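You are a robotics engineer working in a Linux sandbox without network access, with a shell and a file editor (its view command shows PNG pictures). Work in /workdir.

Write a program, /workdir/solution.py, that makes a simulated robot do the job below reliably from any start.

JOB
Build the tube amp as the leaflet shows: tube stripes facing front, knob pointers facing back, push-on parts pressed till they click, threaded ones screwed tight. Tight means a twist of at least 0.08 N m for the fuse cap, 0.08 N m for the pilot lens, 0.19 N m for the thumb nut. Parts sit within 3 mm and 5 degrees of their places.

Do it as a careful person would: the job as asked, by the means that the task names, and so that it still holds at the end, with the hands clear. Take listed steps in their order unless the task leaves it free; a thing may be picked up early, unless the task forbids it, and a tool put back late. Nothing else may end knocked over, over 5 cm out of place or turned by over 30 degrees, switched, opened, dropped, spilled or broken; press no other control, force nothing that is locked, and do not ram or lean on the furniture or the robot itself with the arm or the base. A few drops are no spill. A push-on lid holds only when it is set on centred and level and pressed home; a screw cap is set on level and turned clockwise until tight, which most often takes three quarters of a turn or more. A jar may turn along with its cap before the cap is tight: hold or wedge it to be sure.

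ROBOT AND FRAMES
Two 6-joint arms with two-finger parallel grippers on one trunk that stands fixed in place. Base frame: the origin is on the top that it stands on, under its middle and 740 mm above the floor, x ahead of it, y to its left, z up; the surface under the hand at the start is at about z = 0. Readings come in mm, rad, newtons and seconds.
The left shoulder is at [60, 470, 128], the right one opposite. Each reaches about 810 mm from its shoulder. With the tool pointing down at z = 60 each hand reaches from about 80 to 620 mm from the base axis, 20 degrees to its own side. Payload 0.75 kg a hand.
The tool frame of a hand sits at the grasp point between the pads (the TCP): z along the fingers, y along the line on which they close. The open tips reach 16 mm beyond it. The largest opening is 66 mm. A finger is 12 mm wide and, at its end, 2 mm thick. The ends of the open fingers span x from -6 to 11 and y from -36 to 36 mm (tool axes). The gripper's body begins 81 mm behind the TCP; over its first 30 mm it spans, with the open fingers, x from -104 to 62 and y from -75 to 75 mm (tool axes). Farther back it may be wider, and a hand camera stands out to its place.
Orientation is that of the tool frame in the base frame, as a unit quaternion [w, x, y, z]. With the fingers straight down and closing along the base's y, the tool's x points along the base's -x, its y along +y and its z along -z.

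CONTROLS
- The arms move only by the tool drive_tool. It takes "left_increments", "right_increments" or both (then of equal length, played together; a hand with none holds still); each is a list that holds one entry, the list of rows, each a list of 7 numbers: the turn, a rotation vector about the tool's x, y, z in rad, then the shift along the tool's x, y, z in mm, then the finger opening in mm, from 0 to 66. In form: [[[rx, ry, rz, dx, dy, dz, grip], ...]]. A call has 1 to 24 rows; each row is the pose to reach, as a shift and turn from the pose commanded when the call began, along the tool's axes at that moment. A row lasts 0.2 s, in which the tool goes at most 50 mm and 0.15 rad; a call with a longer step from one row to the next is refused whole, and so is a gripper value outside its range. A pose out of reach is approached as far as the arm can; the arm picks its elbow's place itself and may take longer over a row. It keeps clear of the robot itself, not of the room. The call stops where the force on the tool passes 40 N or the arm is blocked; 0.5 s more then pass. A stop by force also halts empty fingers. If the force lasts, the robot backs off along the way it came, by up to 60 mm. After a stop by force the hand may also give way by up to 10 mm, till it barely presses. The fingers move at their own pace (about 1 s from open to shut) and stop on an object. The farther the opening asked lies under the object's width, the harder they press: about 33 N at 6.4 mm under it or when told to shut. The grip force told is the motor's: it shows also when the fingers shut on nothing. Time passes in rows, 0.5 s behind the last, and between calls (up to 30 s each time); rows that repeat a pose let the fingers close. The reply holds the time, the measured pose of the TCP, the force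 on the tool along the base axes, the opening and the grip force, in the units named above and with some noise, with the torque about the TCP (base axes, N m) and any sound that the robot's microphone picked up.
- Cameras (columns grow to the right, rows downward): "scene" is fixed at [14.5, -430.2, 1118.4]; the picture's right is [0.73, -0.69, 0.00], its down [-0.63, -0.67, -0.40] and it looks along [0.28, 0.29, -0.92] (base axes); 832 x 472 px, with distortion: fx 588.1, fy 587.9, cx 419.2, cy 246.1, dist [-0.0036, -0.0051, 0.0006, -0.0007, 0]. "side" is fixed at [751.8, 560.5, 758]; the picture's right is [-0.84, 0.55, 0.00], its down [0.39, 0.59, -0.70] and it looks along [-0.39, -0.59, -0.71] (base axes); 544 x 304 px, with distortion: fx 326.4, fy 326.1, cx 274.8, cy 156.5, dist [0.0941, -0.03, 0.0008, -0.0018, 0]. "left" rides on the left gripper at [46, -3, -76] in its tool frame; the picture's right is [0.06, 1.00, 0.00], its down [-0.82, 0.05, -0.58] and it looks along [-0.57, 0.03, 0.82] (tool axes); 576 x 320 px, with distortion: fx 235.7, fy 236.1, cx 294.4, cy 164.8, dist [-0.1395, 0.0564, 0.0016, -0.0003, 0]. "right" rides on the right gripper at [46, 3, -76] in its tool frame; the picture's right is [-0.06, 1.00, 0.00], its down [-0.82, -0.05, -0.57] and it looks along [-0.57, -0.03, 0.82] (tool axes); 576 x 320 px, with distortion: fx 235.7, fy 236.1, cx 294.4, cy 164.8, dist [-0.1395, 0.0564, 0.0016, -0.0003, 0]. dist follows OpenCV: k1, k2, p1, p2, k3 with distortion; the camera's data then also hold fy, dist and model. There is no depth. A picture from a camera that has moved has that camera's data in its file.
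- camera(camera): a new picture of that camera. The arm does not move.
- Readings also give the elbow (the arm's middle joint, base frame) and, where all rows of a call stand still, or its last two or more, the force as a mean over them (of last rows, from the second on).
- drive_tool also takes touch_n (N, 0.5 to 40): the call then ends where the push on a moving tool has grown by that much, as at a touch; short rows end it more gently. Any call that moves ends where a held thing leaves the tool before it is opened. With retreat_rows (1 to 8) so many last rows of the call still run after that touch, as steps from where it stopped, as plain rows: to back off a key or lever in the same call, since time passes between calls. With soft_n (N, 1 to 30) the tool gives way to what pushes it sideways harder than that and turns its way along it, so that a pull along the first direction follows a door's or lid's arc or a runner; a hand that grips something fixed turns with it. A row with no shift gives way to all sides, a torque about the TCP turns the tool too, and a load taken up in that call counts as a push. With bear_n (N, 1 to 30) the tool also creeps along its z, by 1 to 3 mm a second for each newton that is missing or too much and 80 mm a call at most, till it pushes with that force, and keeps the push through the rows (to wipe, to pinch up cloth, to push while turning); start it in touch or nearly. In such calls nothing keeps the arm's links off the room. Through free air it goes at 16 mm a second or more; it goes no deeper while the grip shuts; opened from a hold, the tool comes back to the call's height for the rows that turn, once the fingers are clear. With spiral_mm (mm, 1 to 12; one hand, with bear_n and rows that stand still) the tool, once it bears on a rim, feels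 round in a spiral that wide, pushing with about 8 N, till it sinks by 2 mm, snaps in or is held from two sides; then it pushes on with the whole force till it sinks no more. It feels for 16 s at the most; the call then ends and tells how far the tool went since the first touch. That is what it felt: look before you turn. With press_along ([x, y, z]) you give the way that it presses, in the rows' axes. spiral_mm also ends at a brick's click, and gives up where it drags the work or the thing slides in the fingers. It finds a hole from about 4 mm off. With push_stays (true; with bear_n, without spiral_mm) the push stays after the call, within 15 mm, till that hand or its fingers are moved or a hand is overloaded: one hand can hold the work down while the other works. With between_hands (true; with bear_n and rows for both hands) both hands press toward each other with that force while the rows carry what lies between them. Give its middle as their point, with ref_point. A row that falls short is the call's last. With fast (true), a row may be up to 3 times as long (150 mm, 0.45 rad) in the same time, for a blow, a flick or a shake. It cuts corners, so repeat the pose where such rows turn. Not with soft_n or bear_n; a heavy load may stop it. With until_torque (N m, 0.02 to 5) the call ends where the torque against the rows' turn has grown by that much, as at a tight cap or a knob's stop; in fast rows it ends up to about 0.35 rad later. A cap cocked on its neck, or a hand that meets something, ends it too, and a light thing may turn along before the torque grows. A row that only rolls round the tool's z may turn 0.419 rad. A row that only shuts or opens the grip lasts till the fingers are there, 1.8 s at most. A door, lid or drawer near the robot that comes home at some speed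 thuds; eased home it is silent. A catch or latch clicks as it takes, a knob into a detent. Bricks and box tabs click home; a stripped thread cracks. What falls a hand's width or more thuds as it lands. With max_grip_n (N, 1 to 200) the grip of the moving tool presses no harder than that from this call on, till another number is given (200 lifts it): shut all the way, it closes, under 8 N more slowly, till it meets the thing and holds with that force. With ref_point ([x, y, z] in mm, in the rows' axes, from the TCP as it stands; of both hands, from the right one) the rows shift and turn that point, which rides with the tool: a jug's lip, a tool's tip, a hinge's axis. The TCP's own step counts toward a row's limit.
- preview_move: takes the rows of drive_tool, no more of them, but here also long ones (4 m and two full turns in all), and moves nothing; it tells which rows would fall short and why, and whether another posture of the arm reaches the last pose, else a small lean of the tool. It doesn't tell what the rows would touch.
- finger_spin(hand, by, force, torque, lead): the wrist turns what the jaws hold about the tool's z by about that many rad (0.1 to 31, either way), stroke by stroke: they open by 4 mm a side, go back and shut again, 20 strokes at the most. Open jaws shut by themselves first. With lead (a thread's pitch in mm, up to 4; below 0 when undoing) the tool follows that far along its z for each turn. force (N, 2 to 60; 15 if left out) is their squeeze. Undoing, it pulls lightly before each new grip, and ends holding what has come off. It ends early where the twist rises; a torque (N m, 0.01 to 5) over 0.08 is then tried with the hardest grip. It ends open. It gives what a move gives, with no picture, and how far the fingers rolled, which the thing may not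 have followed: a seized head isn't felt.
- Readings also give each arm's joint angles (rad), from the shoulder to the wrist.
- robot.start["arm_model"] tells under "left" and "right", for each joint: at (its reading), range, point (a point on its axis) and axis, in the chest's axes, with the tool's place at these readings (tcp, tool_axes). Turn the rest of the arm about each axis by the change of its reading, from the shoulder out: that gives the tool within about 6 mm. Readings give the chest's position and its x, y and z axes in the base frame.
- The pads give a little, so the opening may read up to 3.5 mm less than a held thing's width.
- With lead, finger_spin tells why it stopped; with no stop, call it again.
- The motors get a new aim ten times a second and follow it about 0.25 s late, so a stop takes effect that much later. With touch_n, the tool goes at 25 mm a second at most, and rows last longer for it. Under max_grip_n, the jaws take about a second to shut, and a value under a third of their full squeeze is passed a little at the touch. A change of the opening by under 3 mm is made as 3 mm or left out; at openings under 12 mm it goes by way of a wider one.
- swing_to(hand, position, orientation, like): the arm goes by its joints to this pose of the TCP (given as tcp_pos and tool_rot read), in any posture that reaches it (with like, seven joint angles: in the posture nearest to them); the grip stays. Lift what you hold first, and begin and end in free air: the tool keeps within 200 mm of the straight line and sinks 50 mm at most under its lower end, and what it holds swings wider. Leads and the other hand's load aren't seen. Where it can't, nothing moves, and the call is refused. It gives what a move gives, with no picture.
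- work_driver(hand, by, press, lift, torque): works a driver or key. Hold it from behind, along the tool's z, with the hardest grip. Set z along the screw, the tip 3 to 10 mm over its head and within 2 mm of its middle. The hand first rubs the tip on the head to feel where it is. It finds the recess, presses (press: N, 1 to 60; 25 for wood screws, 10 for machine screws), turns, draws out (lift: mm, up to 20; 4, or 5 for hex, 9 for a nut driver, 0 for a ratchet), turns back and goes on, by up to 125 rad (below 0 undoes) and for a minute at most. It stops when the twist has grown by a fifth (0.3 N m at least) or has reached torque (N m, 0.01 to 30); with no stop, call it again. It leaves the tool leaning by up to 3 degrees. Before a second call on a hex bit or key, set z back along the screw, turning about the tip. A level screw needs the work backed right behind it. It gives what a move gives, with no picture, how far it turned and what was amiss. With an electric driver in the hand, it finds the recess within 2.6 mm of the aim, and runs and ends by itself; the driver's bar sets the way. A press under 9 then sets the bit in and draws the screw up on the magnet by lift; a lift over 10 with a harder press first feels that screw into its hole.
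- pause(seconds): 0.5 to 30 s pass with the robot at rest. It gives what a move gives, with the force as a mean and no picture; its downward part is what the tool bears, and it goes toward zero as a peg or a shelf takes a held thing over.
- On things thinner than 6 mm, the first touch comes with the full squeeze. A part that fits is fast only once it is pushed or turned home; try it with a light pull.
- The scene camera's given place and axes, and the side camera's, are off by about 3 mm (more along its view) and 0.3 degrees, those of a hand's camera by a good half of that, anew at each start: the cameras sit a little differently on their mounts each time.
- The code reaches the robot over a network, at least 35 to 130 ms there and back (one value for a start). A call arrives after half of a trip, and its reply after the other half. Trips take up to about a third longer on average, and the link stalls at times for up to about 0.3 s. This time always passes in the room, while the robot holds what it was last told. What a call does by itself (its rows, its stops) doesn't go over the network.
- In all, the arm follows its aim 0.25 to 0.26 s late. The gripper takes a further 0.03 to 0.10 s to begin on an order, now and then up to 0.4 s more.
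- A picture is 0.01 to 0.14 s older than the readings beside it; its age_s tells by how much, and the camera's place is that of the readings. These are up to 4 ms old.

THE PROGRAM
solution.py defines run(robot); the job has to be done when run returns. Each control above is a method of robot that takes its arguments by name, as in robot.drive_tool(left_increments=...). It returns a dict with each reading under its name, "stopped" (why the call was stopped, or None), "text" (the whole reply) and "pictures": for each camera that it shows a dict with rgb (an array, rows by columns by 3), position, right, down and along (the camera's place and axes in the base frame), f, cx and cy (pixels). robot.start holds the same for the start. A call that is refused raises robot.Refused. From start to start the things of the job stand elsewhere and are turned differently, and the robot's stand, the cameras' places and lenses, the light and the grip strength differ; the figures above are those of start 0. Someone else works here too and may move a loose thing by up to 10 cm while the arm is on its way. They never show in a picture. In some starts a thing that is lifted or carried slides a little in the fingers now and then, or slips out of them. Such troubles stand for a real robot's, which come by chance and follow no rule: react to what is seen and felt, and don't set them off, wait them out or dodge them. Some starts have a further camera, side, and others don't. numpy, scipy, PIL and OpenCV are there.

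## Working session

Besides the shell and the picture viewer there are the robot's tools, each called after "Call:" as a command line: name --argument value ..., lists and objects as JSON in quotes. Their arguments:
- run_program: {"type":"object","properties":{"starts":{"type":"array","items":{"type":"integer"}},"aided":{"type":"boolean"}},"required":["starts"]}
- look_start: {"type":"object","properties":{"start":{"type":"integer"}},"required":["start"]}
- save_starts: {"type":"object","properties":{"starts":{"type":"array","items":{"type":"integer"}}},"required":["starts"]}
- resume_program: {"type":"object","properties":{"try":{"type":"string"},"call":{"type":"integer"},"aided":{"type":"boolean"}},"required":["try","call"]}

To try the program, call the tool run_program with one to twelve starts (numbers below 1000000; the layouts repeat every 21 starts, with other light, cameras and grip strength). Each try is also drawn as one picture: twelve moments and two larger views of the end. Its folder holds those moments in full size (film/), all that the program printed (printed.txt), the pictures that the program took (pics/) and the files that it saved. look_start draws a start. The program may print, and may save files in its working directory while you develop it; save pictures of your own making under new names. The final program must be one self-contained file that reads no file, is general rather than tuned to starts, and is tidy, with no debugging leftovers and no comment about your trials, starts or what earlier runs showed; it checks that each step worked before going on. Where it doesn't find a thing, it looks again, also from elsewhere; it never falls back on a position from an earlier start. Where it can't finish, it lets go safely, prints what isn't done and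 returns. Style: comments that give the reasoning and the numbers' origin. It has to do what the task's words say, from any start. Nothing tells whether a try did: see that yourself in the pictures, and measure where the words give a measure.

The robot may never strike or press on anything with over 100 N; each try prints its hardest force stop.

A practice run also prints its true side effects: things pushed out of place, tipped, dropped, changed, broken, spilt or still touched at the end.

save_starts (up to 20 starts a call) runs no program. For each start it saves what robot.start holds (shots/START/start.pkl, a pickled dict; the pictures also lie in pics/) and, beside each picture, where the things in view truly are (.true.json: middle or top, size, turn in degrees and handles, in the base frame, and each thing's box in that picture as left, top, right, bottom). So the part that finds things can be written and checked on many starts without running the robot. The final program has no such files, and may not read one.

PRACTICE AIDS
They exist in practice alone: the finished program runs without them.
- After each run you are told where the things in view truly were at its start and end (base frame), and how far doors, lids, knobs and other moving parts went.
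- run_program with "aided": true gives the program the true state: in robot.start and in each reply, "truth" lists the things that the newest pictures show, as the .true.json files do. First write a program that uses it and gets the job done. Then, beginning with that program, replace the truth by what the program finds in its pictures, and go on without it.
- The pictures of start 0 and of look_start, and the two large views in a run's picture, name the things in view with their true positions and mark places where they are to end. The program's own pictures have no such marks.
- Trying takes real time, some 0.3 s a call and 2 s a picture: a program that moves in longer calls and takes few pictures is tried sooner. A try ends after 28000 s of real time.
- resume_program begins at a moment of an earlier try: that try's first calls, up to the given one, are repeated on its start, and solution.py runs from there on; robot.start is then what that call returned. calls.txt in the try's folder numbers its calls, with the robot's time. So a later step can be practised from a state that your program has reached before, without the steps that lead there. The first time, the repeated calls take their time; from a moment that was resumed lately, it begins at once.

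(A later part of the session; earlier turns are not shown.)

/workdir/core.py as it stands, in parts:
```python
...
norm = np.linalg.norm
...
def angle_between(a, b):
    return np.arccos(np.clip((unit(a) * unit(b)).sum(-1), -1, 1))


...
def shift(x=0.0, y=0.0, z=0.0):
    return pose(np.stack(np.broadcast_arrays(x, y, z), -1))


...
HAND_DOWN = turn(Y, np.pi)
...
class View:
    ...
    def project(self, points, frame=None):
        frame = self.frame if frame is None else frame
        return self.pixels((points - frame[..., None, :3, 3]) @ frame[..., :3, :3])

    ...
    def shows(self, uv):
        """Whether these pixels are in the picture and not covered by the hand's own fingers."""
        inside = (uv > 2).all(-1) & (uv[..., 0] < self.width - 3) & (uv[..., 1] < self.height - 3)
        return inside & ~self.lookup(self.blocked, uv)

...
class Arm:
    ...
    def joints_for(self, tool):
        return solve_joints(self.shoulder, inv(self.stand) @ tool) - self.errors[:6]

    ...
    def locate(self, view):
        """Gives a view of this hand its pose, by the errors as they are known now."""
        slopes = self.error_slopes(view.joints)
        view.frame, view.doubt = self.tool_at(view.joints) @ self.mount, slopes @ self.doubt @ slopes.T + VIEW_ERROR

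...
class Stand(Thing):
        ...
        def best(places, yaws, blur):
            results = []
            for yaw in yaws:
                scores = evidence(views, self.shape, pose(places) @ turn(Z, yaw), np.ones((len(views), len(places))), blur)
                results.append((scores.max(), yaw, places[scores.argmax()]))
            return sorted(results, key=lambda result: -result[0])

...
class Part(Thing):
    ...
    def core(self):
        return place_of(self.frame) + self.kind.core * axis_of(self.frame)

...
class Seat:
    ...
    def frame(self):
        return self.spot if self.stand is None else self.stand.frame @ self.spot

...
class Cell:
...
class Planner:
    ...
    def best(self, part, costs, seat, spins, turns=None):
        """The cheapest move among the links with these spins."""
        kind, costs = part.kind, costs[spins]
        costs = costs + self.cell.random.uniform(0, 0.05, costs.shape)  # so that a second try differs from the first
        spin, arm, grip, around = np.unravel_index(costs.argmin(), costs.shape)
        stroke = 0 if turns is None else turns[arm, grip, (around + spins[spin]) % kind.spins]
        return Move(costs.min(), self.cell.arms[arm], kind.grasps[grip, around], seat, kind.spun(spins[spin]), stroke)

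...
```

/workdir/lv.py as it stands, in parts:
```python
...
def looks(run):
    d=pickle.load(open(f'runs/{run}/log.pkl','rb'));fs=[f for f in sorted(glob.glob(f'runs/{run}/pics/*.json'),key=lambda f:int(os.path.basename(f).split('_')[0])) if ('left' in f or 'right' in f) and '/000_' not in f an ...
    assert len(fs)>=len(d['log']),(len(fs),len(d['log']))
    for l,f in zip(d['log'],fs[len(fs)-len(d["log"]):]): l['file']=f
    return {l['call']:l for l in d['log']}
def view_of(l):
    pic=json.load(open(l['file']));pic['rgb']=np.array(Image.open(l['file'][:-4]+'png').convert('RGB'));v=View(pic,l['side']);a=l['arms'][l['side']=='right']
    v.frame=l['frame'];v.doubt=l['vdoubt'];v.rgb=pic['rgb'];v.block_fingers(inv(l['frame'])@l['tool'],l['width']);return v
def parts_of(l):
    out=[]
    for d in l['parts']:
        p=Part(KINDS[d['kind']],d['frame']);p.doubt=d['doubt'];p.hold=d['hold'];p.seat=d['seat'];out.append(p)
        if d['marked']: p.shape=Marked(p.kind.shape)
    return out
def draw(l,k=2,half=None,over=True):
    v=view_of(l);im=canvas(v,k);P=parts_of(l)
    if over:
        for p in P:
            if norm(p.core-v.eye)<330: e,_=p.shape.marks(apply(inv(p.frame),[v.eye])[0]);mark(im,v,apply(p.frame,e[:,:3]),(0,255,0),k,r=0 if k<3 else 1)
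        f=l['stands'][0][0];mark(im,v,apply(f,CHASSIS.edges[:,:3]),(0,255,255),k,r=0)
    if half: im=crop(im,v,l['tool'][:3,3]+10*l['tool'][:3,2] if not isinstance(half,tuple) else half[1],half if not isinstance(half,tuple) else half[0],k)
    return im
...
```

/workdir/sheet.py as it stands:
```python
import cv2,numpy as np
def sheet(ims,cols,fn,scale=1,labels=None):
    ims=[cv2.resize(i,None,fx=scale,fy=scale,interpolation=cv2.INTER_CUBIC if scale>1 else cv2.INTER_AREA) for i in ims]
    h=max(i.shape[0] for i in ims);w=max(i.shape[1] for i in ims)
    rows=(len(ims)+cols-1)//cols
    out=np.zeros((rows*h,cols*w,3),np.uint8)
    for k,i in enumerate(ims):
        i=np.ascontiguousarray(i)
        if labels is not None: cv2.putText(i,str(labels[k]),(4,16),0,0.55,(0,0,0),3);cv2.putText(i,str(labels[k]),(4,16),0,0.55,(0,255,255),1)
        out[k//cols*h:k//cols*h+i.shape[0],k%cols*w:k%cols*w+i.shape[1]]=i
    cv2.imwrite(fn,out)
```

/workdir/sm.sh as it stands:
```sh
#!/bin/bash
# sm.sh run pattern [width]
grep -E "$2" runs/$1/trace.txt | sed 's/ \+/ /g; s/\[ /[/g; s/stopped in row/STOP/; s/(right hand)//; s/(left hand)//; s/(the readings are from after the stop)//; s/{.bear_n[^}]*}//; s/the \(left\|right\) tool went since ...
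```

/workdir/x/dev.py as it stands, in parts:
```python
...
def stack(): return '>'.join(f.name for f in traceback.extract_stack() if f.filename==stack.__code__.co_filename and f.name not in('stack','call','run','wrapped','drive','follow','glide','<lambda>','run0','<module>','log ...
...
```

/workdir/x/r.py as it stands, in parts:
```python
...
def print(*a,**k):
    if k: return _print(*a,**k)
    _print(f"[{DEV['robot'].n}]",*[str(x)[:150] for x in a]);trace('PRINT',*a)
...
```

Call:
run_program --starts '[2,3,6,16,9,15,1,4]' --aided true

```text
start 2: the program ran to its end; ended at 859 s after 322 calls; force stops 0; side effects: none; picture: runs/032_start2/film.png
truly, at the start (base frame, mm): amp chassis middle [325.0, -75.0, 90.0], turned -90.0 degrees; tube guard middle [340.0, -455.0, 24.0], turned 0.0 degrees; small tube middle [244.0, 307.0, 38.0], turned -90.0 degrees; tube shield middle [418.0, 159.0, 23.0], turned -138.0 degrees; small tube middle [244.0, 245.0, 38.0], turned -90.0 degrees; tube shield middle [352.0, 297.0, 23.0], turned -177.0 degrees; small tube middle [244.0, 183.0, 38.0], turned -90.0 degrees; tube shield middle [352.0, 151.0, 23.0], turned -123.0 degrees; power tube middle [308.0, 245.0, 56.0], turned -65.0 degrees; power tube middle [242.0, 126.0, 15.0], turned 91.0 degrees; rectifier tube middle [308.0, 307.0, 52.0], turned -75.0 degrees; filter capacitor middle [428.0, 249.0, 22.0], turned -120.0 degrees; filter capacitor middle [429.0, 324.0, 22.0], turned -155.0 degrees; amp knob middle [247.0, -314.0, 17.0], turned -143.0 degrees; amp knob middle [305.0, -327.0, 17.0], turned -60.0 degrees; amp knob middle [365.0, -327.0, 17.0], turned -20.0 degrees
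truly, at the end (base frame, mm): amp chassis middle [325.0, -75.0, 90.0], turned -90.0 degrees; tube guard middle [340.0, -455.0, 24.0], turned 0.0 degrees; small tube middle [244.0, 307.0, 38.0], turned -90.0 degrees; tube shield middle [418.0, 159.0, 23.0], turned -138.0 degrees; small tube middle [244.0, 245.0, 38.0], turned -90.0 degrees; tube shield middle [352.0, 297.0, 23.0], turned -177.0 degrees; small tube middle [244.0, 183.0, 38.0], turned -90.0 degrees; tube shield middle [352.0, 151.0, 23.0], turned -123.0 degrees; power tube middle [308.0, 245.0, 56.0], turned -65.0 degrees; power tube middle [242.0, 126.0, 15.0], turned 91.0 degrees; rectifier tube middle [308.0, 307.0, 52.0], turned -75.0 degrees; filter capacitor middle [428.0, 249.0, 22.0], turned -120.0 degrees; filter capacitor middle [429.0, 324.0, 22.0], turned -155.0 degrees; amp knob middle [247.0, -314.0, 17.0], turned -143.0 degrees; amp knob middle [305.0, -327.0, 17.0], turned -60.0 degrees; amp knob middle [365.0, -327.0, 17.0], turned -20.0 degrees
[135] Trouble: the fuse cap is not where it seemed to be.
[158] Trouble: the fuse cap is not where it seemed to be.
[188] Trouble: the fuse cap is not where it seemed to be.
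[222] Trouble: the fuse cap is not where it seemed to be.
[254] Trouble: the fuse cap is not where it seemed to be.
[286] Trouble: the fuse cap is not where it seemed to be.
[320] Trouble: the fuse cap is not where it seemed to be.
[320] GAVE UP the tries are used up
['known@125'] 1 cpu 123 wall 1027

start 3: the program ran to its end; ended at 2472 s after 1202 calls; force stops 1, the hardest at 40 N; side effects: none; picture: runs/032_start3/film.png
truly, at the start (base frame, mm): amp chassis middle [268.0, -109.0, 90.0], turned 165.0 degrees; tube guard middle [340.0, -455.0, 24.0], turned 0.0 degrees; small tube middle [244.0, 307.0, 38.0], turned -90.0 degrees; tube shield middle [372.0, 307.0, 39.0], turned -90.0 degrees; small tube middle [244.0, 245.0, 38.0], turned -90.0 degrees; tube shield middle [415.0, 338.0, 23.0], turned -179.0 degrees; small tube middle [244.0, 183.0, 38.0], turned -90.0 degrees; tube shield middle [372.0, 183.0, 39.0], turned -90.0 degrees; power tube middle [308.0, 245.0, 56.0], turned -65.0 degrees; power tube middle [308.0, 183.0, 56.0], turned -125.0 degrees; rectifier tube middle [308.0, 307.0, 52.0], turned -75.0 degrees; filter capacitor middle [424.0, 237.0, 22.0], turned 85.0 degrees; filter capacitor middle [456.0, 186.0, 22.0], turned -78.0 degrees; amp knob middle [264.0, -338.0, 17.0], turned 3.0 degrees; amp knob middle [305.0, -327.0, 17.0], turned -60.0 degrees; amp knob middle [352.0, -339.0, 17.0], turned 170.0 degrees
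truly, at the end (base frame, mm): amp chassis middle [268.0, -109.0, 90.0], turned 165.0 degrees; tube guard middle [268.0, -110.0, 164.0], turned -15.0 degrees; small tube middle [340.0, -66.0, 86.0], turned -174.0 degrees; tube shield middle [384.0, -78.0, 87.0], turned 27.0 degrees; small tube middle [295.0, -55.0, 86.0], turned -102.0 degrees; tube shield middle [340.0, -66.0, 87.0], turned 95.0 degrees; small tube middle [384.0, -78.0, 86.0], turned -138.0 degrees; tube shield middle [295.0, -55.0, 87.0], turned -2.0 degrees; power tube middle [324.0, -124.0, 103.0], turned 165.0 degrees; power tube middle [268.0, -109.0, 103.0], turned 164.0 degrees; rectifier tube middle [212.0, -94.0, 99.0], turned 165.0 degrees; filter capacitor middle [277.0, -188.0, 94.0], turned 78.0 degrees; filter capacitor middle [221.0, -173.0, 94.0], turned 160.0 degrees; amp knob middle [216.0, -21.0, 68.0], turned 167.0 degrees; amp knob middle [179.0, -11.0, 68.0], turned 168.0 degrees; amp knob middle [254.0, -31.0, 68.0], turned 163.0 degrees
['18@1200'] 20 cpu 178 wall 3387

start 6: the program ran to its end; ended at 2460 s after 1144 calls; force stops 0; side effects: none; picture: runs/032_start6/film.png
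truly, at the start (base frame, mm): amp chassis middle [325.0, -75.0, 90.0], turned -90.0 degrees; tube guard middle [340.0, -455.0, 24.0], turned 0.0 degrees; small tube middle [244.0, 307.0, 38.0], turned -90.0 degrees; tube shield middle [416.0, 342.0, 23.0], turned 180.0 degrees; small tube middle [244.0, 245.0, 38.0], turned -90.0 degrees; tube shield middle [390.0, 125.0, 15.0], turned -90.0 degrees; small tube middle [244.0, 183.0, 38.0], turned -90.0 degrees; tube shield middle [421.0, 212.0, 23.0], turned 82.0 degrees; power tube middle [308.0, 245.0, 56.0], turned -65.0 degrees; power tube middle [308.0, 183.0, 56.0], turned -125.0 degrees; rectifier tube middle [308.0, 307.0, 52.0], turned -75.0 degrees; filter capacitor middle [470.0, 169.0, 22.0], turned 29.0 degrees; filter capacitor middle [455.0, 270.0, 22.0], turned 17.0 degrees; amp knob middle [245.0, -327.0, 17.0], turned -140.0 degrees; amp knob middle [305.0, -327.0, 17.0], turned -60.0 degrees; amp knob middle [365.0, -327.0, 17.0], turned -20.0 degrees
truly, at the end (base frame, mm): amp chassis middle [325.0, -75.0, 90.0], turned -90.0 degrees; tube guard middle [325.0, -76.0, 164.0], turned 90.0 degrees; small tube middle [265.0, -63.0, 86.0], turned -76.0 degrees; tube shield middle [265.0, 29.0, 87.0], turned 103.0 degrees; small tube middle [265.0, 29.0, 86.0], turned 46.0 degrees; tube shield middle [265.0, -63.0, 87.0], turned 130.0 degrees; small tube middle [265.0, -17.0, 86.0], turned -149.0 degrees; tube shield middle [265.0, -17.0, 87.0], turned 130.0 degrees; power tube middle [325.0, -17.0, 103.0], turned -91.0 degrees; power tube middle [325.0, -75.0, 103.0], turned -93.0 degrees; rectifier tube middle [325.0, -133.0, 99.0], turned -90.0 degrees; filter capacitor middle [399.0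, -104.0, 94.0], turned 82.0 degrees; filter capacitor middle [399.0, -46.0, 94.0], turned 91.0 degrees; amp knob middle [253.0, -109.0, 68.0], turned -89.0 degrees; amp knob middle [253.0, -187.0, 68.0], turned -92.0 degrees; amp knob middle [253.0, -148.0, 68.0], turned -88.0 degrees
['18@1142'] 20 cpu 182 wall 3431

start 16: the program ran to its end; ended at 2349 s after 1070 calls; force stops 4, the hardest at 50 N; side effects: none; picture: runs/032_start16/film.png
truly, at the start (base frame, mm): amp chassis middle [268.0, -47.0, 90.0], turned 7.0 degrees; tube guard middle [340.0, -455.0, 24.0], turned 0.0 degrees; small tube middle [244.0, 307.0, 38.0], turned -90.0 degrees; tube shield middle [368.0, 317.0, 23.0], turned -79.0 degrees; small tube middle [244.0, 245.0, 38.0], turned -90.0 degrees; tube shield middle [372.0, 245.0, 39.0], turned -90.0 degrees; small tube middle [244.0, 183.0, 38.0], turned -90.0 degrees; tube shield middle [449.0, 186.0, 23.0], turned -129.0 degrees; power tube middle [308.0, 245.0, 56.0], turned -65.0 degrees; power tube middle [308.0, 183.0, 56.0], turned -125.0 degrees; rectifier tube middle [308.0, 307.0, 52.0], turned -75.0 degrees; filter capacitor middle [463.0, 330.0, 22.0], turned -82.0 degrees; filter capacitor middle [433.0, 244.0, 22.0], turned -51.0 degrees; amp knob middle [244.0, -314.0, 17.0], turned 150.0 degrees; amp knob middle [305.0, -327.0, 17.0], turned -60.0 degrees; amp knob middle [365.0, -327.0, 17.0], turned -20.0 degrees
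truly, at the end (base frame, mm): amp chassis middle [268.0, -47.0, 90.0], turned 7.0 degrees; tube guard middle [326.0, -458.0, 24.0], turned -7.0 degrees; small tube middle [217.0, -113.0, 86.0], turned -109.0 degrees; tube shield middle [52.0, 143.0, 15.0], turned 16.0 degrees; small tube middle [172.0, -118.0, 86.0], turned 30.0 degrees; tube shield middle [160.0, 134.0, 31.0], turned 57.0 degrees; small tube middle [263.0, -108.0, 86.0], turned 117.0 degrees; tube shield middle [171.0, -118.0, 87.0], turned -102.0 degrees; power tube middle [307.0, 247.0, 56.0], turned -66.0 degrees; power tube middle [307.0, 185.0, 56.0], turned -125.0 degrees; rectifier tube middle [308.0, 309.0, 52.0], turned -76.0 degrees; filter capacitor middle [463.0, 330.0, 22.0], turned -80.0 degrees; filter capacitor middle [432.0, 245.0, 22.0], turned -52.0 degrees; amp knob middle [310.0, -114.0, 68.0], turned 9.0 degrees; amp knob middle [349.0, -110.0, 68.0], turned 9.0 degrees; amp knob middle [387.0, -105.0, 68.0], turned 6.0 degrees
[201] Trouble: the fuse cap does not go into its place.
[267] Trouble: the fuse cap does not go into its place.
[765] Trouble: the shield has not gone home.
[774] Trouble: the shield is not where it seemed to be.
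[839] Trouble: the right arm was stopped: stopped in row 3 (right hand): the force on the tool passed its limit at 40 N (the readings are from after the sto
[906] Trouble: the shield does not go into its place.
[961] Trouble: the right arm was stopped: stopped in row 2 (right hand): the force on the tool passed its limit at 47 N (the readings are from after the sto
[1005] Trouble: the right arm was stopped: stopped in row 11 (right hand): the force on the tool passed its limit at 40 N (the readings are from after the st
[1060] Trouble: the right arm was stopped: stopped in row 6 (right hand): the force on the tool passed its limit at 50 N (the readings are from after the sto
[1060] GAVE UP the tries are used up
['7@694'] 9 cpu 181 wall 3475

start 9: the program ran to its end; ended at 874 s after 361 calls; force stops 0; side effects: none; picture: runs/032_start9/film.png
truly, at the start (base frame, mm): amp chassis middle [320.0, -44.0, 90.0], turned -169.0 degrees; tube guard middle [340.0, -455.0, 24.0], turned 0.0 degrees; small tube middle [231.0, 309.0, 38.0], turned -87.0 degrees; tube shield middle [376.0, 325.0, 23.0], turned 129.0 degrees; small tube middle [234.0, 247.0, 38.0], turned -87.0 degrees; tube shield middle [359.0, 199.0, 23.0], turned 9.0 degrees; small tube middle [237.0, 185.0, 38.0], turned -87.0 degrees; tube shield middle [436.0, 165.0, 23.0], turned -96.0 degrees; power tube middle [298.0, 250.0, 56.0], turned -62.0 degrees; power tube middle [301.0, 188.0, 56.0], turned -122.0 degrees; rectifier tube middle [294.0, 312.0, 52.0], turned -72.0 degrees; filter capacitor middle [438.0, 341.0, 22.0], turned 146.0 degrees; filter capacitor middle [429.0, 272.0, 22.0], turned 82.0 degrees; amp knob middle [250.0, -318.0, 17.0], turned -69.0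 degrees; amp knob middle [305.0, -327.0, 17.0], turned -60.0 degrees; amp knob middle [365.0, -327.0, 17.0], turned -20.0 degrees
truly, at the end (base frame, mm): amp chassis middle [320.0, -43.0, 90.0], turned -169.0 degrees; tube guard middle [340.0, -455.0, 24.0], turned 0.0 degrees; small tube middle [231.0, 309.0, 38.0], turned -87.0 degrees; tube shield middle [376.0, 325.0, 23.0], turned 129.0 degrees; small tube middle [234.0, 247.0, 38.0], turned -87.0 degrees; tube shield middle [359.0, 199.0, 23.0], turned 9.0 degrees; small tube middle [237.0, 185.0, 38.0], turned -87.0 degrees; tube shield middle [436.0, 165.0, 23.0], turned -96.0 degrees; power tube middle [298.0, 250.0, 56.0], turned -62.0 degrees; power tube middle [301.0, 188.0, 56.0], turned -122.0 degrees; rectifier tube middle [294.0, 312.0, 52.0], turned -72.0 degrees; filter capacitor middle [438.0, 341.0, 22.0], turned 146.0 degrees; filter capacitor middle [429.0, 272.0, 22.0], turned 82.0 degrees; amp knob middle [250.0, -318.0, 17.0], turned -69.0 degrees; amp knob middle [305.0, -327.0, 17.0], turned -60.0 degrees; amp knob middle [365.0, -327.0, 17.0], turned -20.0 degrees
[254] Trouble: the pilot lens is not where it seemed to be.
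[271] Trouble: the pilot lens is not where it seemed to be.
[292] Trouble: the pilot lens is not where it seemed to be.
[309] Trouble: the pilot lens is not where it seemed to be.
[325] Trouble: the pilot lens is not where it seemed to be.
[343] Trouble: the pilot lens is not where it seemed to be.
[359] Trouble: the pilot lens is not where it seemed to be.
[359] GAVE UP the tries are used up
['0@246'] 2 cpu 118 wall 1109

start 15: the program ran to its end; ended at 1812 s after 846 calls; force stops 5, the hardest at 45 N; side effects: none; picture: runs/032_start15/film.png
truly, at the start (base frame, mm): amp chassis middle [305.0, -60.0, 90.0], turned 0.0 degrees; tube guard middle [340.0, -455.0, 24.0], turned 0.0 degrees; small tube middle [240.0, 307.0, 38.0], turned -90.0 degrees; tube shield middle [432.0, 158.0, 23.0], turned -75.0 degrees; small tube middle [240.0, 245.0, 38.0], turned -90.0 degrees; tube shield middle [368.0, 244.0, 39.0], turned -90.0 degrees; small tube middle [240.0, 183.0, 38.0], turned -90.0 degrees; tube shield middle [368.0, 182.0, 39.0], turned -90.0 degrees; power tube middle [304.0, 244.0, 56.0], turned -65.0 degrees; power tube middle [304.0, 182.0, 56.0], turned -125.0 degrees; rectifier tube middle [304.0, 306.0, 52.0], turned -75.0 degrees; filter capacitor middle [358.0, 324.0, 22.0], turned -32.0 degrees; filter capacitor middle [432.0, 213.0, 46.0], turned -90.0 degrees; amp knob middle [245.0, -327.0, 17.0], turned -140.0 degrees; amp knob middle [305.0, -327.0, 17.0], turned -60.0 degrees; amp knob middle [365.0, -327.0, 17.0], turned -20.0 degrees
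truly, at the end (base frame, mm): amp chassis middle [305.0, -60.0, 90.0], turned 0.0 degrees; tube guard middle [340.0, -455.0, 24.0], turned 0.0 degrees; small tube middle [247.0, -120.0, 87.0], turned 129.0 degrees; tube shield middle [251.0, -271.0, 15.0], turned 75.0 degrees; small tube middle [201.0, -120.0, 86.0], turned 163.0 degrees; tube shield middle [247.0, -120.0, 87.0], turned -92.0 degrees; small tube middle [293.0, -120.0, 86.0], turned -160.0 degrees; tube shield middle [201.0, -120.0, 87.0], turned 70.0 degrees; power tube middle [304.0, 246.0, 56.0], turned -66.0 degrees; power tube middle [303.0, 184.0, 56.0], turned -126.0 degrees; rectifier tube middle [304.0, 308.0, 52.0], turned -76.0 degrees; filter capacitor middle [358.0, 325.0, 22.0], turned -31.0 degrees; filter capacitor middle [431.0, 214.0, 46.0], turned -91.0 degrees; amp knob middle [417.0, -132.0, 68.0], turned 2.0 degrees; amp knob middle [339.0, -132.0, 68.0], turned 0.0 degrees; amp knob middle [378.0, -132.0, 68.0], turned 2.0 degrees
[550] Trouble: the shield has not gone home.
[560] Trouble: the shield is not where it seemed to be.
[629] Trouble: the right arm was stopped: stopped in row 12 (right hand): the force on the tool passed its limit at 45 N (the readings are from after the st
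[693] Trouble: the right arm was stopped: stopped in row 8 (right hand): the force on the tool passed its limit at 43 N (the readings are from after the sto
[758] Trouble: the right arm was stopped: stopped in row 11 (right hand): the force on the tool passed its limit at 42 N (the readings are from after the st
[796] Trouble: the right arm was stopped: stopped in row 2 (right hand): the force on the tool passed its limit at 40 N (the readings are from after the sto
[834] Trouble: the right arm was stopped: stopped in row 5 (right hand): the force on the tool passed its limit at 40 N (the readings are from after the sto
[834] GAVE UP the tries are used up
['8@515'] 10 cpu 159 wall 2399

start 1: the program ran to its end; ended at 2607 s after 1220 calls; force stops 1, the hardest at 40 N; side effects: none; picture: runs/032_start1/film.png
truly, at the start (base frame, mm): amp chassis middle [283.0, -89.0, 90.0], turned -175.0 degrees; tube guard middle [340.0, -455.0, 24.0], turned 0.0 degrees; small tube middle [236.0, 312.0, 38.0], turned -94.0 degrees; tube shield middle [455.0, 329.0, 23.0], turned -160.0 degrees; small tube middle [232.0, 250.0, 38.0], turned -94.0 degrees; tube shield middle [466.0, 276.0, 22.0], turned 0.0 degrees; small tube middle [228.0, 188.0, 38.0], turned -94.0 degrees; tube shield middle [447.0, 196.0, 23.0], turned 55.0 degrees; power tube middle [296.0, 246.0, 56.0], turned -69.0 degrees; power tube middle [292.0, 184.0, 56.0], turned -129.0 degrees; rectifier tube middle [300.0, 308.0, 52.0], turned -79.0 degrees; filter capacitor middle [387.0, 148.0, 22.0], turned 15.0 degrees; filter capacitor middle [362.0, 360.0, 19.0], turned -110.0 degrees; amp knob middle [259.0, -314.0, 17.0], turned -156.0 degrees; amp knob middle [305.0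, -327.0, 17.0], turned -60.0 degrees; amp knob middle [354.0, -328.0, 17.0], turned 33.0 degrees
truly, at the end (base frame, mm): amp chassis middle [283.0, -88.0, 90.0], turned -175.0 degrees; tube guard middle [282.0, -89.0, 164.0], turned 5.0 degrees; small tube middle [290.0, -27.0, 86.0], turned -63.0 degrees; tube shield middle [381.0, -20.0, 87.0], turned 109.0 degrees; small tube middle [336.0, -24.0, 86.0], turned 176.0 degrees; tube shield middle [289.0, -28.0, 87.0], turned 148.0 degrees; small tube middle [381.0, -20.0, 86.0], turned -164.0 degrees; tube shield middle [335.0, -24.0, 87.0], turned 174.0 degrees; power tube middle [283.0, -88.0, 103.0], turned -176.0 degrees; power tube middle [341.0, -83.0, 103.0], turned -176.0 degrees; rectifier tube middle [225.0, -93.0, 99.0], turned -176.0 degrees; filter capacitor middle [318.0, -160.0, 94.0], turned 122.0 degrees; filter capacitor middle [260.0, -165.0, 94.0], turned -92.0 degrees; amp knob middle [243.0, -20.0, 68.0], turned -177.0 degrees; amp knob middle [165.0, -26.0, 68.0], turned -175.0 degrees; amp knob middle [204.0, -23.0, 68.0], turned -177.0 degrees
[357] Trouble: the knob is not where it seemed to be.
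[823] Trouble: the rectifier has not gone home.
[833] Trouble: the rectifier is not where it seemed to be.
['18@1217'] 20 cpu 198 wall 3577

start 4: the program ran to its end; ended at 717 s after 292 calls; force stops 0; side effects: none; picture: runs/032_start4/film.png
truly, at the start (base frame, mm): amp chassis middle [304.0, -70.0, 90.0], turned -85.0 degrees; tube guard middle [343.0, -455.0, 24.0], turned 1.0 degrees; small tube middle [233.0, 313.0, 38.0], turned -92.0 degrees; tube shield middle [361.0, 307.0, 39.0], turned -92.0 degrees; small tube middle [231.0, 251.0, 38.0], turned -92.0 degrees; tube shield middle [376.0, 247.0, 23.0], turned 32.0 degrees; small tube middle [228.0, 189.0, 38.0], turned -92.0 degrees; tube shield middle [356.0, 183.0, 39.0], turned -92.0 degrees; power tube middle [295.0, 248.0, 56.0], turned -67.0 degrees; power tube middle [292.0, 186.0, 56.0], turned -127.0 degrees; rectifier tube middle [306.0, 463.0, 15.0], turned 103.0 degrees; filter capacitor middle [415.0, 327.0, 22.0], turned 141.0 degrees; filter capacitor middle [421.0, 212.0, 46.0], turned -92.0 degrees; amp knob middle [246.0, -329.0, 17.0], turned -139.0 degrees; amp knob middle [306.0, -327.0, 17.0], turned -59.0 degrees; amp knob middle [366.0, -326.0, 17.0], turned -19.0 degrees
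truly, at the end (base frame, mm): amp chassis middle [304.0, -70.0, 90.0], turned -85.0 degrees; tube guard middle [343.0, -455.0, 24.0], turned 1.0 degrees; small tube middle [233.0, 313.0, 38.0], turned -92.0 degrees; tube shield middle [361.0, 307.0, 39.0], turned -92.0 degrees; small tube middle [231.0, 251.0, 38.0], turned -92.0 degrees; tube shield middle [376.0, 247.0, 23.0], turned 32.0 degrees; small tube middle [228.0, 189.0, 38.0], turned -92.0 degrees; tube shield middle [356.0, 183.0, 39.0], turned -92.0 degrees; power tube middle [295.0, 248.0, 56.0], turned -67.0 degrees; power tube middle [292.0, 186.0, 56.0], turned -127.0 degrees; rectifier tube middle [306.0, 463.0, 15.0], turned 103.0 degrees; filter capacitor middle [415.0, 327.0, 22.0], turned 141.0 degrees; filter capacitor middle [421.0, 212.0, 46.0], turned -92.0 degrees; amp knob middle [246.0, -329.0, 17.0], turned -139.0 degrees; amp knob middle [306.0, -327.0, 17.0], turned -59.0 degrees; amp knob middle [366.0, -326.0, 17.0], turned -19.0 degrees
[139] Trouble: the fuse cap is not where it seemed to be.
[166] Trouble: the fuse cap is not where it seemed to be.
[195] Trouble: the fuse cap is not where it seemed to be.
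[216] Trouble: the fuse cap is not where it seemed to be.
[242] Trouble: the fuse cap is not where it seemed to be.
[264] Trouble: the fuse cap is not where it seemed to be.
[290] Trouble: the fuse cap is not where it seemed to be.
[290] GAVE UP the tries are used up
['known@131'] 1 cpu 119 wall 931
```

View /workdir/runs/032_start6/film.png

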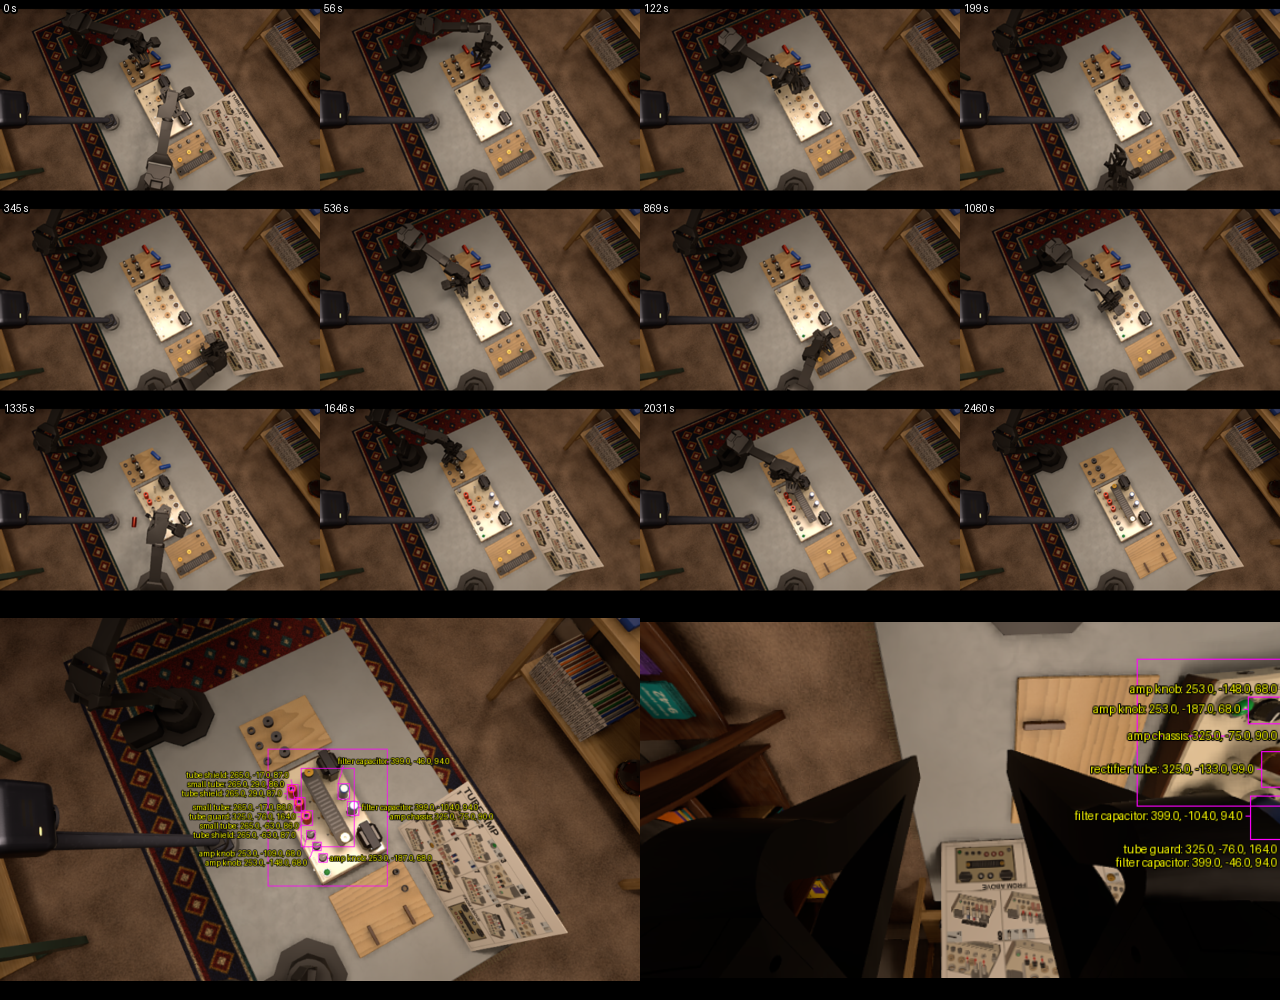

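```bash
cd /workdir
for r in 032_start2 032_start4 032_start9; do echo == $r; ./sm.sh $r "INSPECT|FIND_PARTS" 150 | head -12; done; cat t39.py | head -30
```

```text
== 032_start2
[125] FIND_PARTS missing []
[135] INSPECT TROUBLE the fuse cap is not where it seemed to be
[151] FIND_PARTS missing []
[158] INSPECT TROUBLE the fuse cap is not where it seemed to be
[175] FIND_PARTS missing []
[188] INSPECT TROUBLE the fuse cap is not where it seemed to be
[211] FIND_PARTS missing []
[222] INSPECT TROUBLE the fuse cap is not where it seemed to be
[244] FIND_PARTS missing []
[254] INSPECT TROUBLE the fuse cap is not where it seemed to be
[280] FIND_PARTS missing []
[286] INSPECT TROUBLE the fuse cap is not where it seemed to be
== 032_start4
[131] FIND_PARTS missing []
[139] INSPECT TROUBLE the fuse cap is not where it seemed to be
[156] FIND_PARTS missing []
[166] INSPECT TROUBLE the fuse cap is not where it seemed to be
[184] FIND_PARTS missing []
[195] INSPECT TROUBLE the fuse cap is not where it seemed to be
[209] FIND_PARTS missing []
[216] INSPECT TROUBLE the fuse cap is not where it seemed to be
[231] FIND_PARTS missing []
[242] INSPECT TROUBLE the fuse cap is not where it seemed to be
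[256] FIND_PARTS missing []
[264] INSPECT TROUBLE the fuse cap is not where it seemed to be
== 032_start9
[126] FIND_PARTS missing []
[135] INSPECT fuse cap@[427. -332. 39.] ax[0. -0. 100.] [400.0, 46.0, 0.0, [85.0, 93.0, 94.0, 85.0], 100.0] 
[162] INSPECT fuse cap@[127. 188. 12.] ax[1. -100. -0.] [200.0, 61.0, 34.0, [88.0, 82.0], 100.0] 
[254] INSPECT TROUBLE the pilot lens is not where it seemed to be
[263] FIND_PARTS missing []
[271] INSPECT TROUBLE the pilot lens is not where it seemed to be
[285] FIND_PARTS missing []
[292] INSPECT TROUBLE the pilot lens is not where it seemed to be
[302] FIND_PARTS missing []
[309] INSPECT TROUBLE the pilot lens is not where it seemed to be
[318] FIND_PARTS missing []
[325] INSPECT TROUBLE the pilot lens is not where it seemed to be
from lv import *
ims=[]
for run,cs in(('031_start3',(133,135)),('031_start16',(137,139)),('031_start9',(302,309))):
    L=looks(run)
    for c in cs:
        c=min(L,key=lambda k:abs(k-c));l=L[c];im=draw(l,2);v=view_of(l)
        for f,sh in zip(l['stands'][1:],(TUBE_BOARD,KNOB_BOARD,LEAFLET)): mark(im,v,apply(f[0],sh.edges[:,:3]),(255,0,0),2,1)
        ims.append(im)
sheet(ims,2,'v/a.png',.62)
```

```bash
cd /workdir && cat > iv.py <<'EOF'
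# iv.py kind run:call ... : the looks of the inspection ending at that call, cropped round the part's estimate
from lv import *
def inspection(run,call):
    L=looks(run);ks=[k for k in sorted(L) if k<=call];out=[]
    while ks and 'inspect' in L[ks[-1]]['tag'] and (not out or out[0]['call']-ks[-1]<5): out.insert(0,L[ks.pop()])
    return out
def target(l,kind,v):
    P=[p for p in parts_of(l) if p.kind.name.startswith(kind)];return min(P,key=lambda p:angle_between(p.core-v.eye,v.frame[:3,:3]@np.array([0,-.25,1])))
if __name__=='__main__':
    ims=[];tags=[]
    for a in sys.argv[2:]:
        run,call=a.split(':');ls=inspection(run,int(call))
        for l in (ls+[None]*5)[:5]:
            if l is None: ims.append(np.zeros((240,240,3),np.uint8));tags.append('');continue
            v=view_of(l);p=target(l,sys.argv[1],v);ims.append(draw(l,2,(60,p.core),over=l is ls[-1] or l is ls[0]));tags.append(f"{run[9:]}:{l['call']} {p.core.round().astype(int)}")
    sheet(ims,5,'v/a.png',1,tags)
EOF
python3 iv.py fuse 032_start2:135 032_start2:158 032_start4:139 032_start4:166 && cp v/a.png v/b.png && python3 iv.py pilot 032_start9:254 032_start9:271
```

```text
(no output)
```

View /workdir/v/b.png

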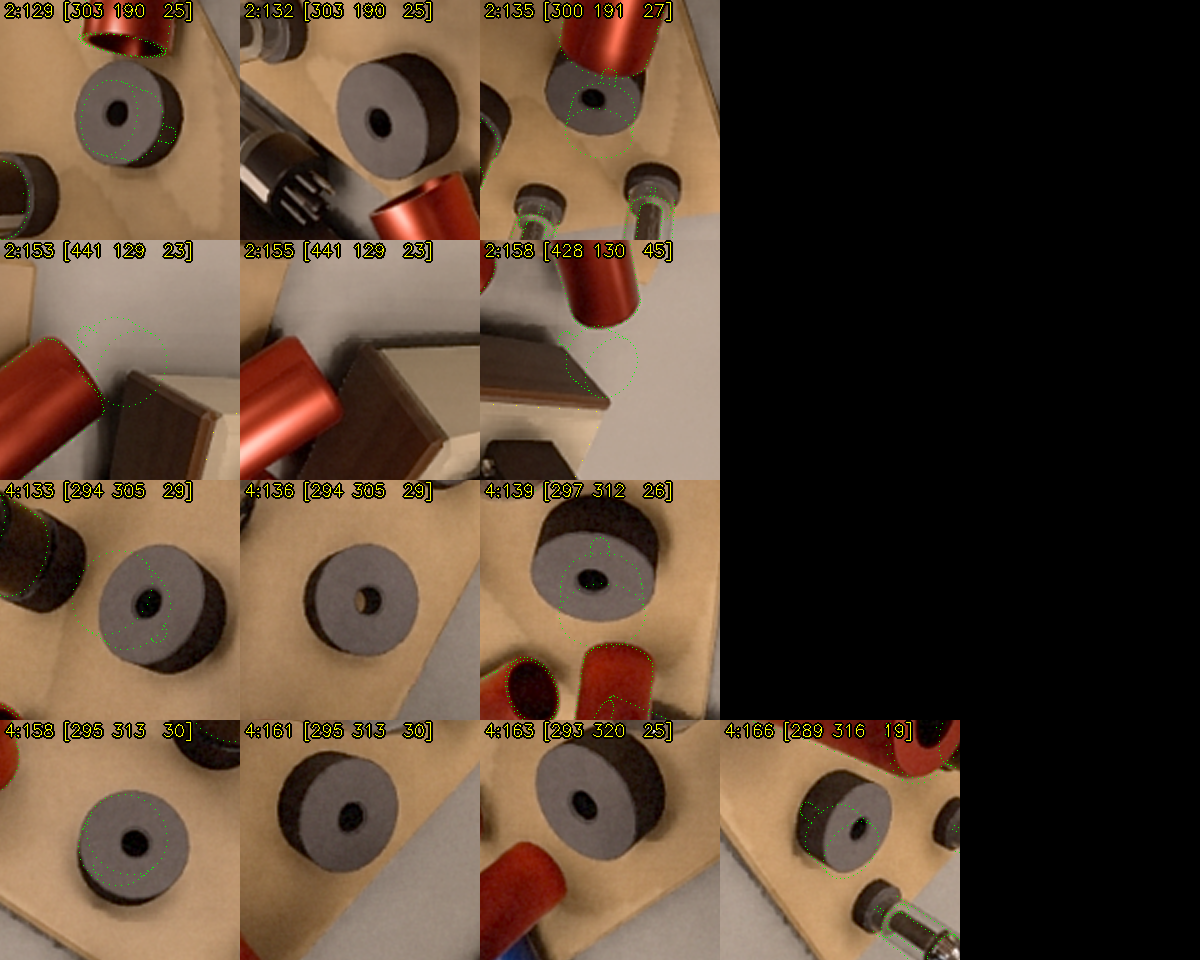

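View /workdir/v/a.png

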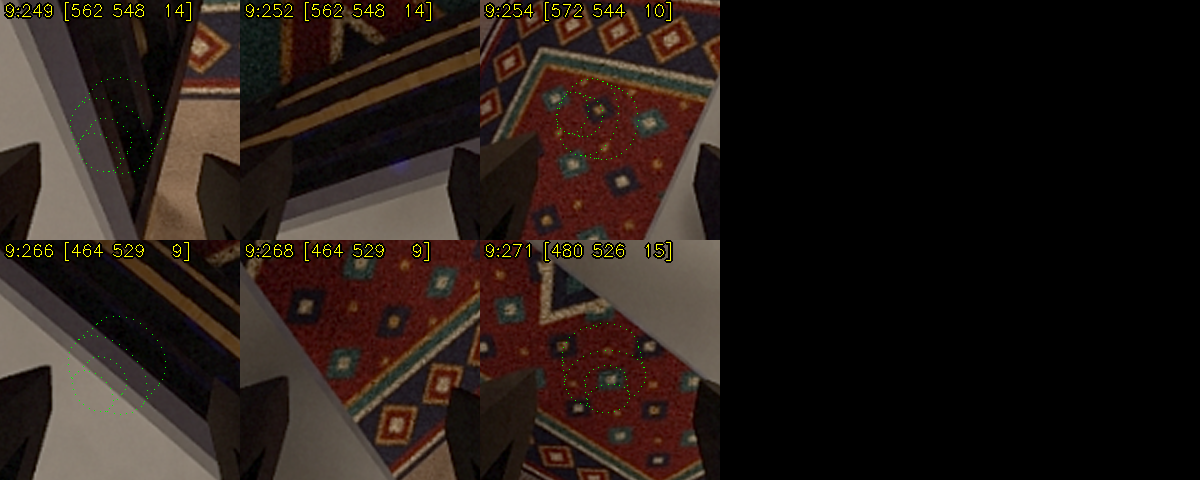

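```bash
cd /workdir && cat > sv2.py <<'EOF'
# survey data of a full run: load(run) -> cell (no parts), views, found parts
from lv import *
def load(run):
    d=pickle.load(open(f'runs/{run}/log.pkl','rb'));n=int(run.split('start')[1])%21
    class R: start=dict(pickle.load(open(f'shots/{n}/start.pkl','rb')),**d['start'])
    c=Cell(R);st=d['snap'][0]
    for a,x in zip(c.arms,st['arms']): a.errors,a.doubt=x['errors'],x['doubt'];a.joints=a.joints_for(shift(200,np.sign(a.shoulder[1])*560,300)@HAND_DOWN)
    for s,(f,x) in zip((c.chassis,*c.boards,c.leaflet),st['stands']): s.frame,s.doubt=f,x
    V=[]
    for k,l in looks(run).items():
        if k<=st['call']: v=view_of(l);v.joints=l['joints'];v.call=k;c.arms[l['side']=='right'].locate(v);V.append(v)
    c.unseen=[];return c,V,parts_of(st)
def ortho(c,V,xs,ys,z=10,k=2):
    g=np.stack(np.meshgrid(np.arange(xs[0],xs[1],1/k),np.arange(ys[1],ys[0],-1/k),[z]),-1)[:,:,0];best=np.full(g.shape[:2],1e9);im=np.zeros(g.shape,np.uint8)
    for v in V:
        uv=v.project(g);ok=v.shows(uv)&(((g-v.eye)@v.frame[:3,2])>0);d=norm(g-v.eye,axis=-1)+1.5*norm((g-v.eye)[...,:2],axis=-1);m=ok&(d<best);best[m]=d[m]
        im[m]=cv2.remap(v.rgb,uv[...,0].astype(np.float32),uv[...,1].astype(np.float32),cv2.INTER_CUBIC)[m]
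    return im
if __name__=='__main__':
    ims=[]
    for r in sys.argv[1:]:
        c,V,P=load(r);im=ortho(c,V,(60,620),(-600,-180),k=1.1);ims.append(im);print(r,[(p.kind.name,p.core.round()) for p in P if p.kind.name in('fuse cap','pilot lens','thumb nut')])
    sheet(ims,2,'v/a.png',1,sys.argv[1:])
EOF
python3 sv2.py 032_start2 032_start4 032_start9 032_start1
```

```text
032_start2 [('thumb nut', array([ 246., -349.,   17.])), ('thumb nut', array([ 334., -373.,   17.])), ('pilot lens', array([577., 556.,   6.])), ('fuse cap', array([303., 190.,  25.]))]
032_start4 [('thumb nut', array([ 268., -385.,   16.])), ('thumb nut', array([ 338., -382.,   17.])), ('pilot lens', array([ 406., -405.,   15.])), ('fuse cap', array([294., 305.,  29.]))]
032_start9 [('thumb nut', array([ 171., -305.,    8.])), ('thumb nut', array([ 331., -388.,   18.])), ('pilot lens', array([562., 548.,  14.])), ('fuse cap', array([ 428., -332.,   37.]))]
032_start1 [('thumb nut', array([ 133., -309.,    8.])), ('thumb nut', array([ 359., -390.,   16.])), ('pilot lens', array([ 438., -376.,   27.])), ('fuse cap', array([ 492., -318.,    9.]))]
```

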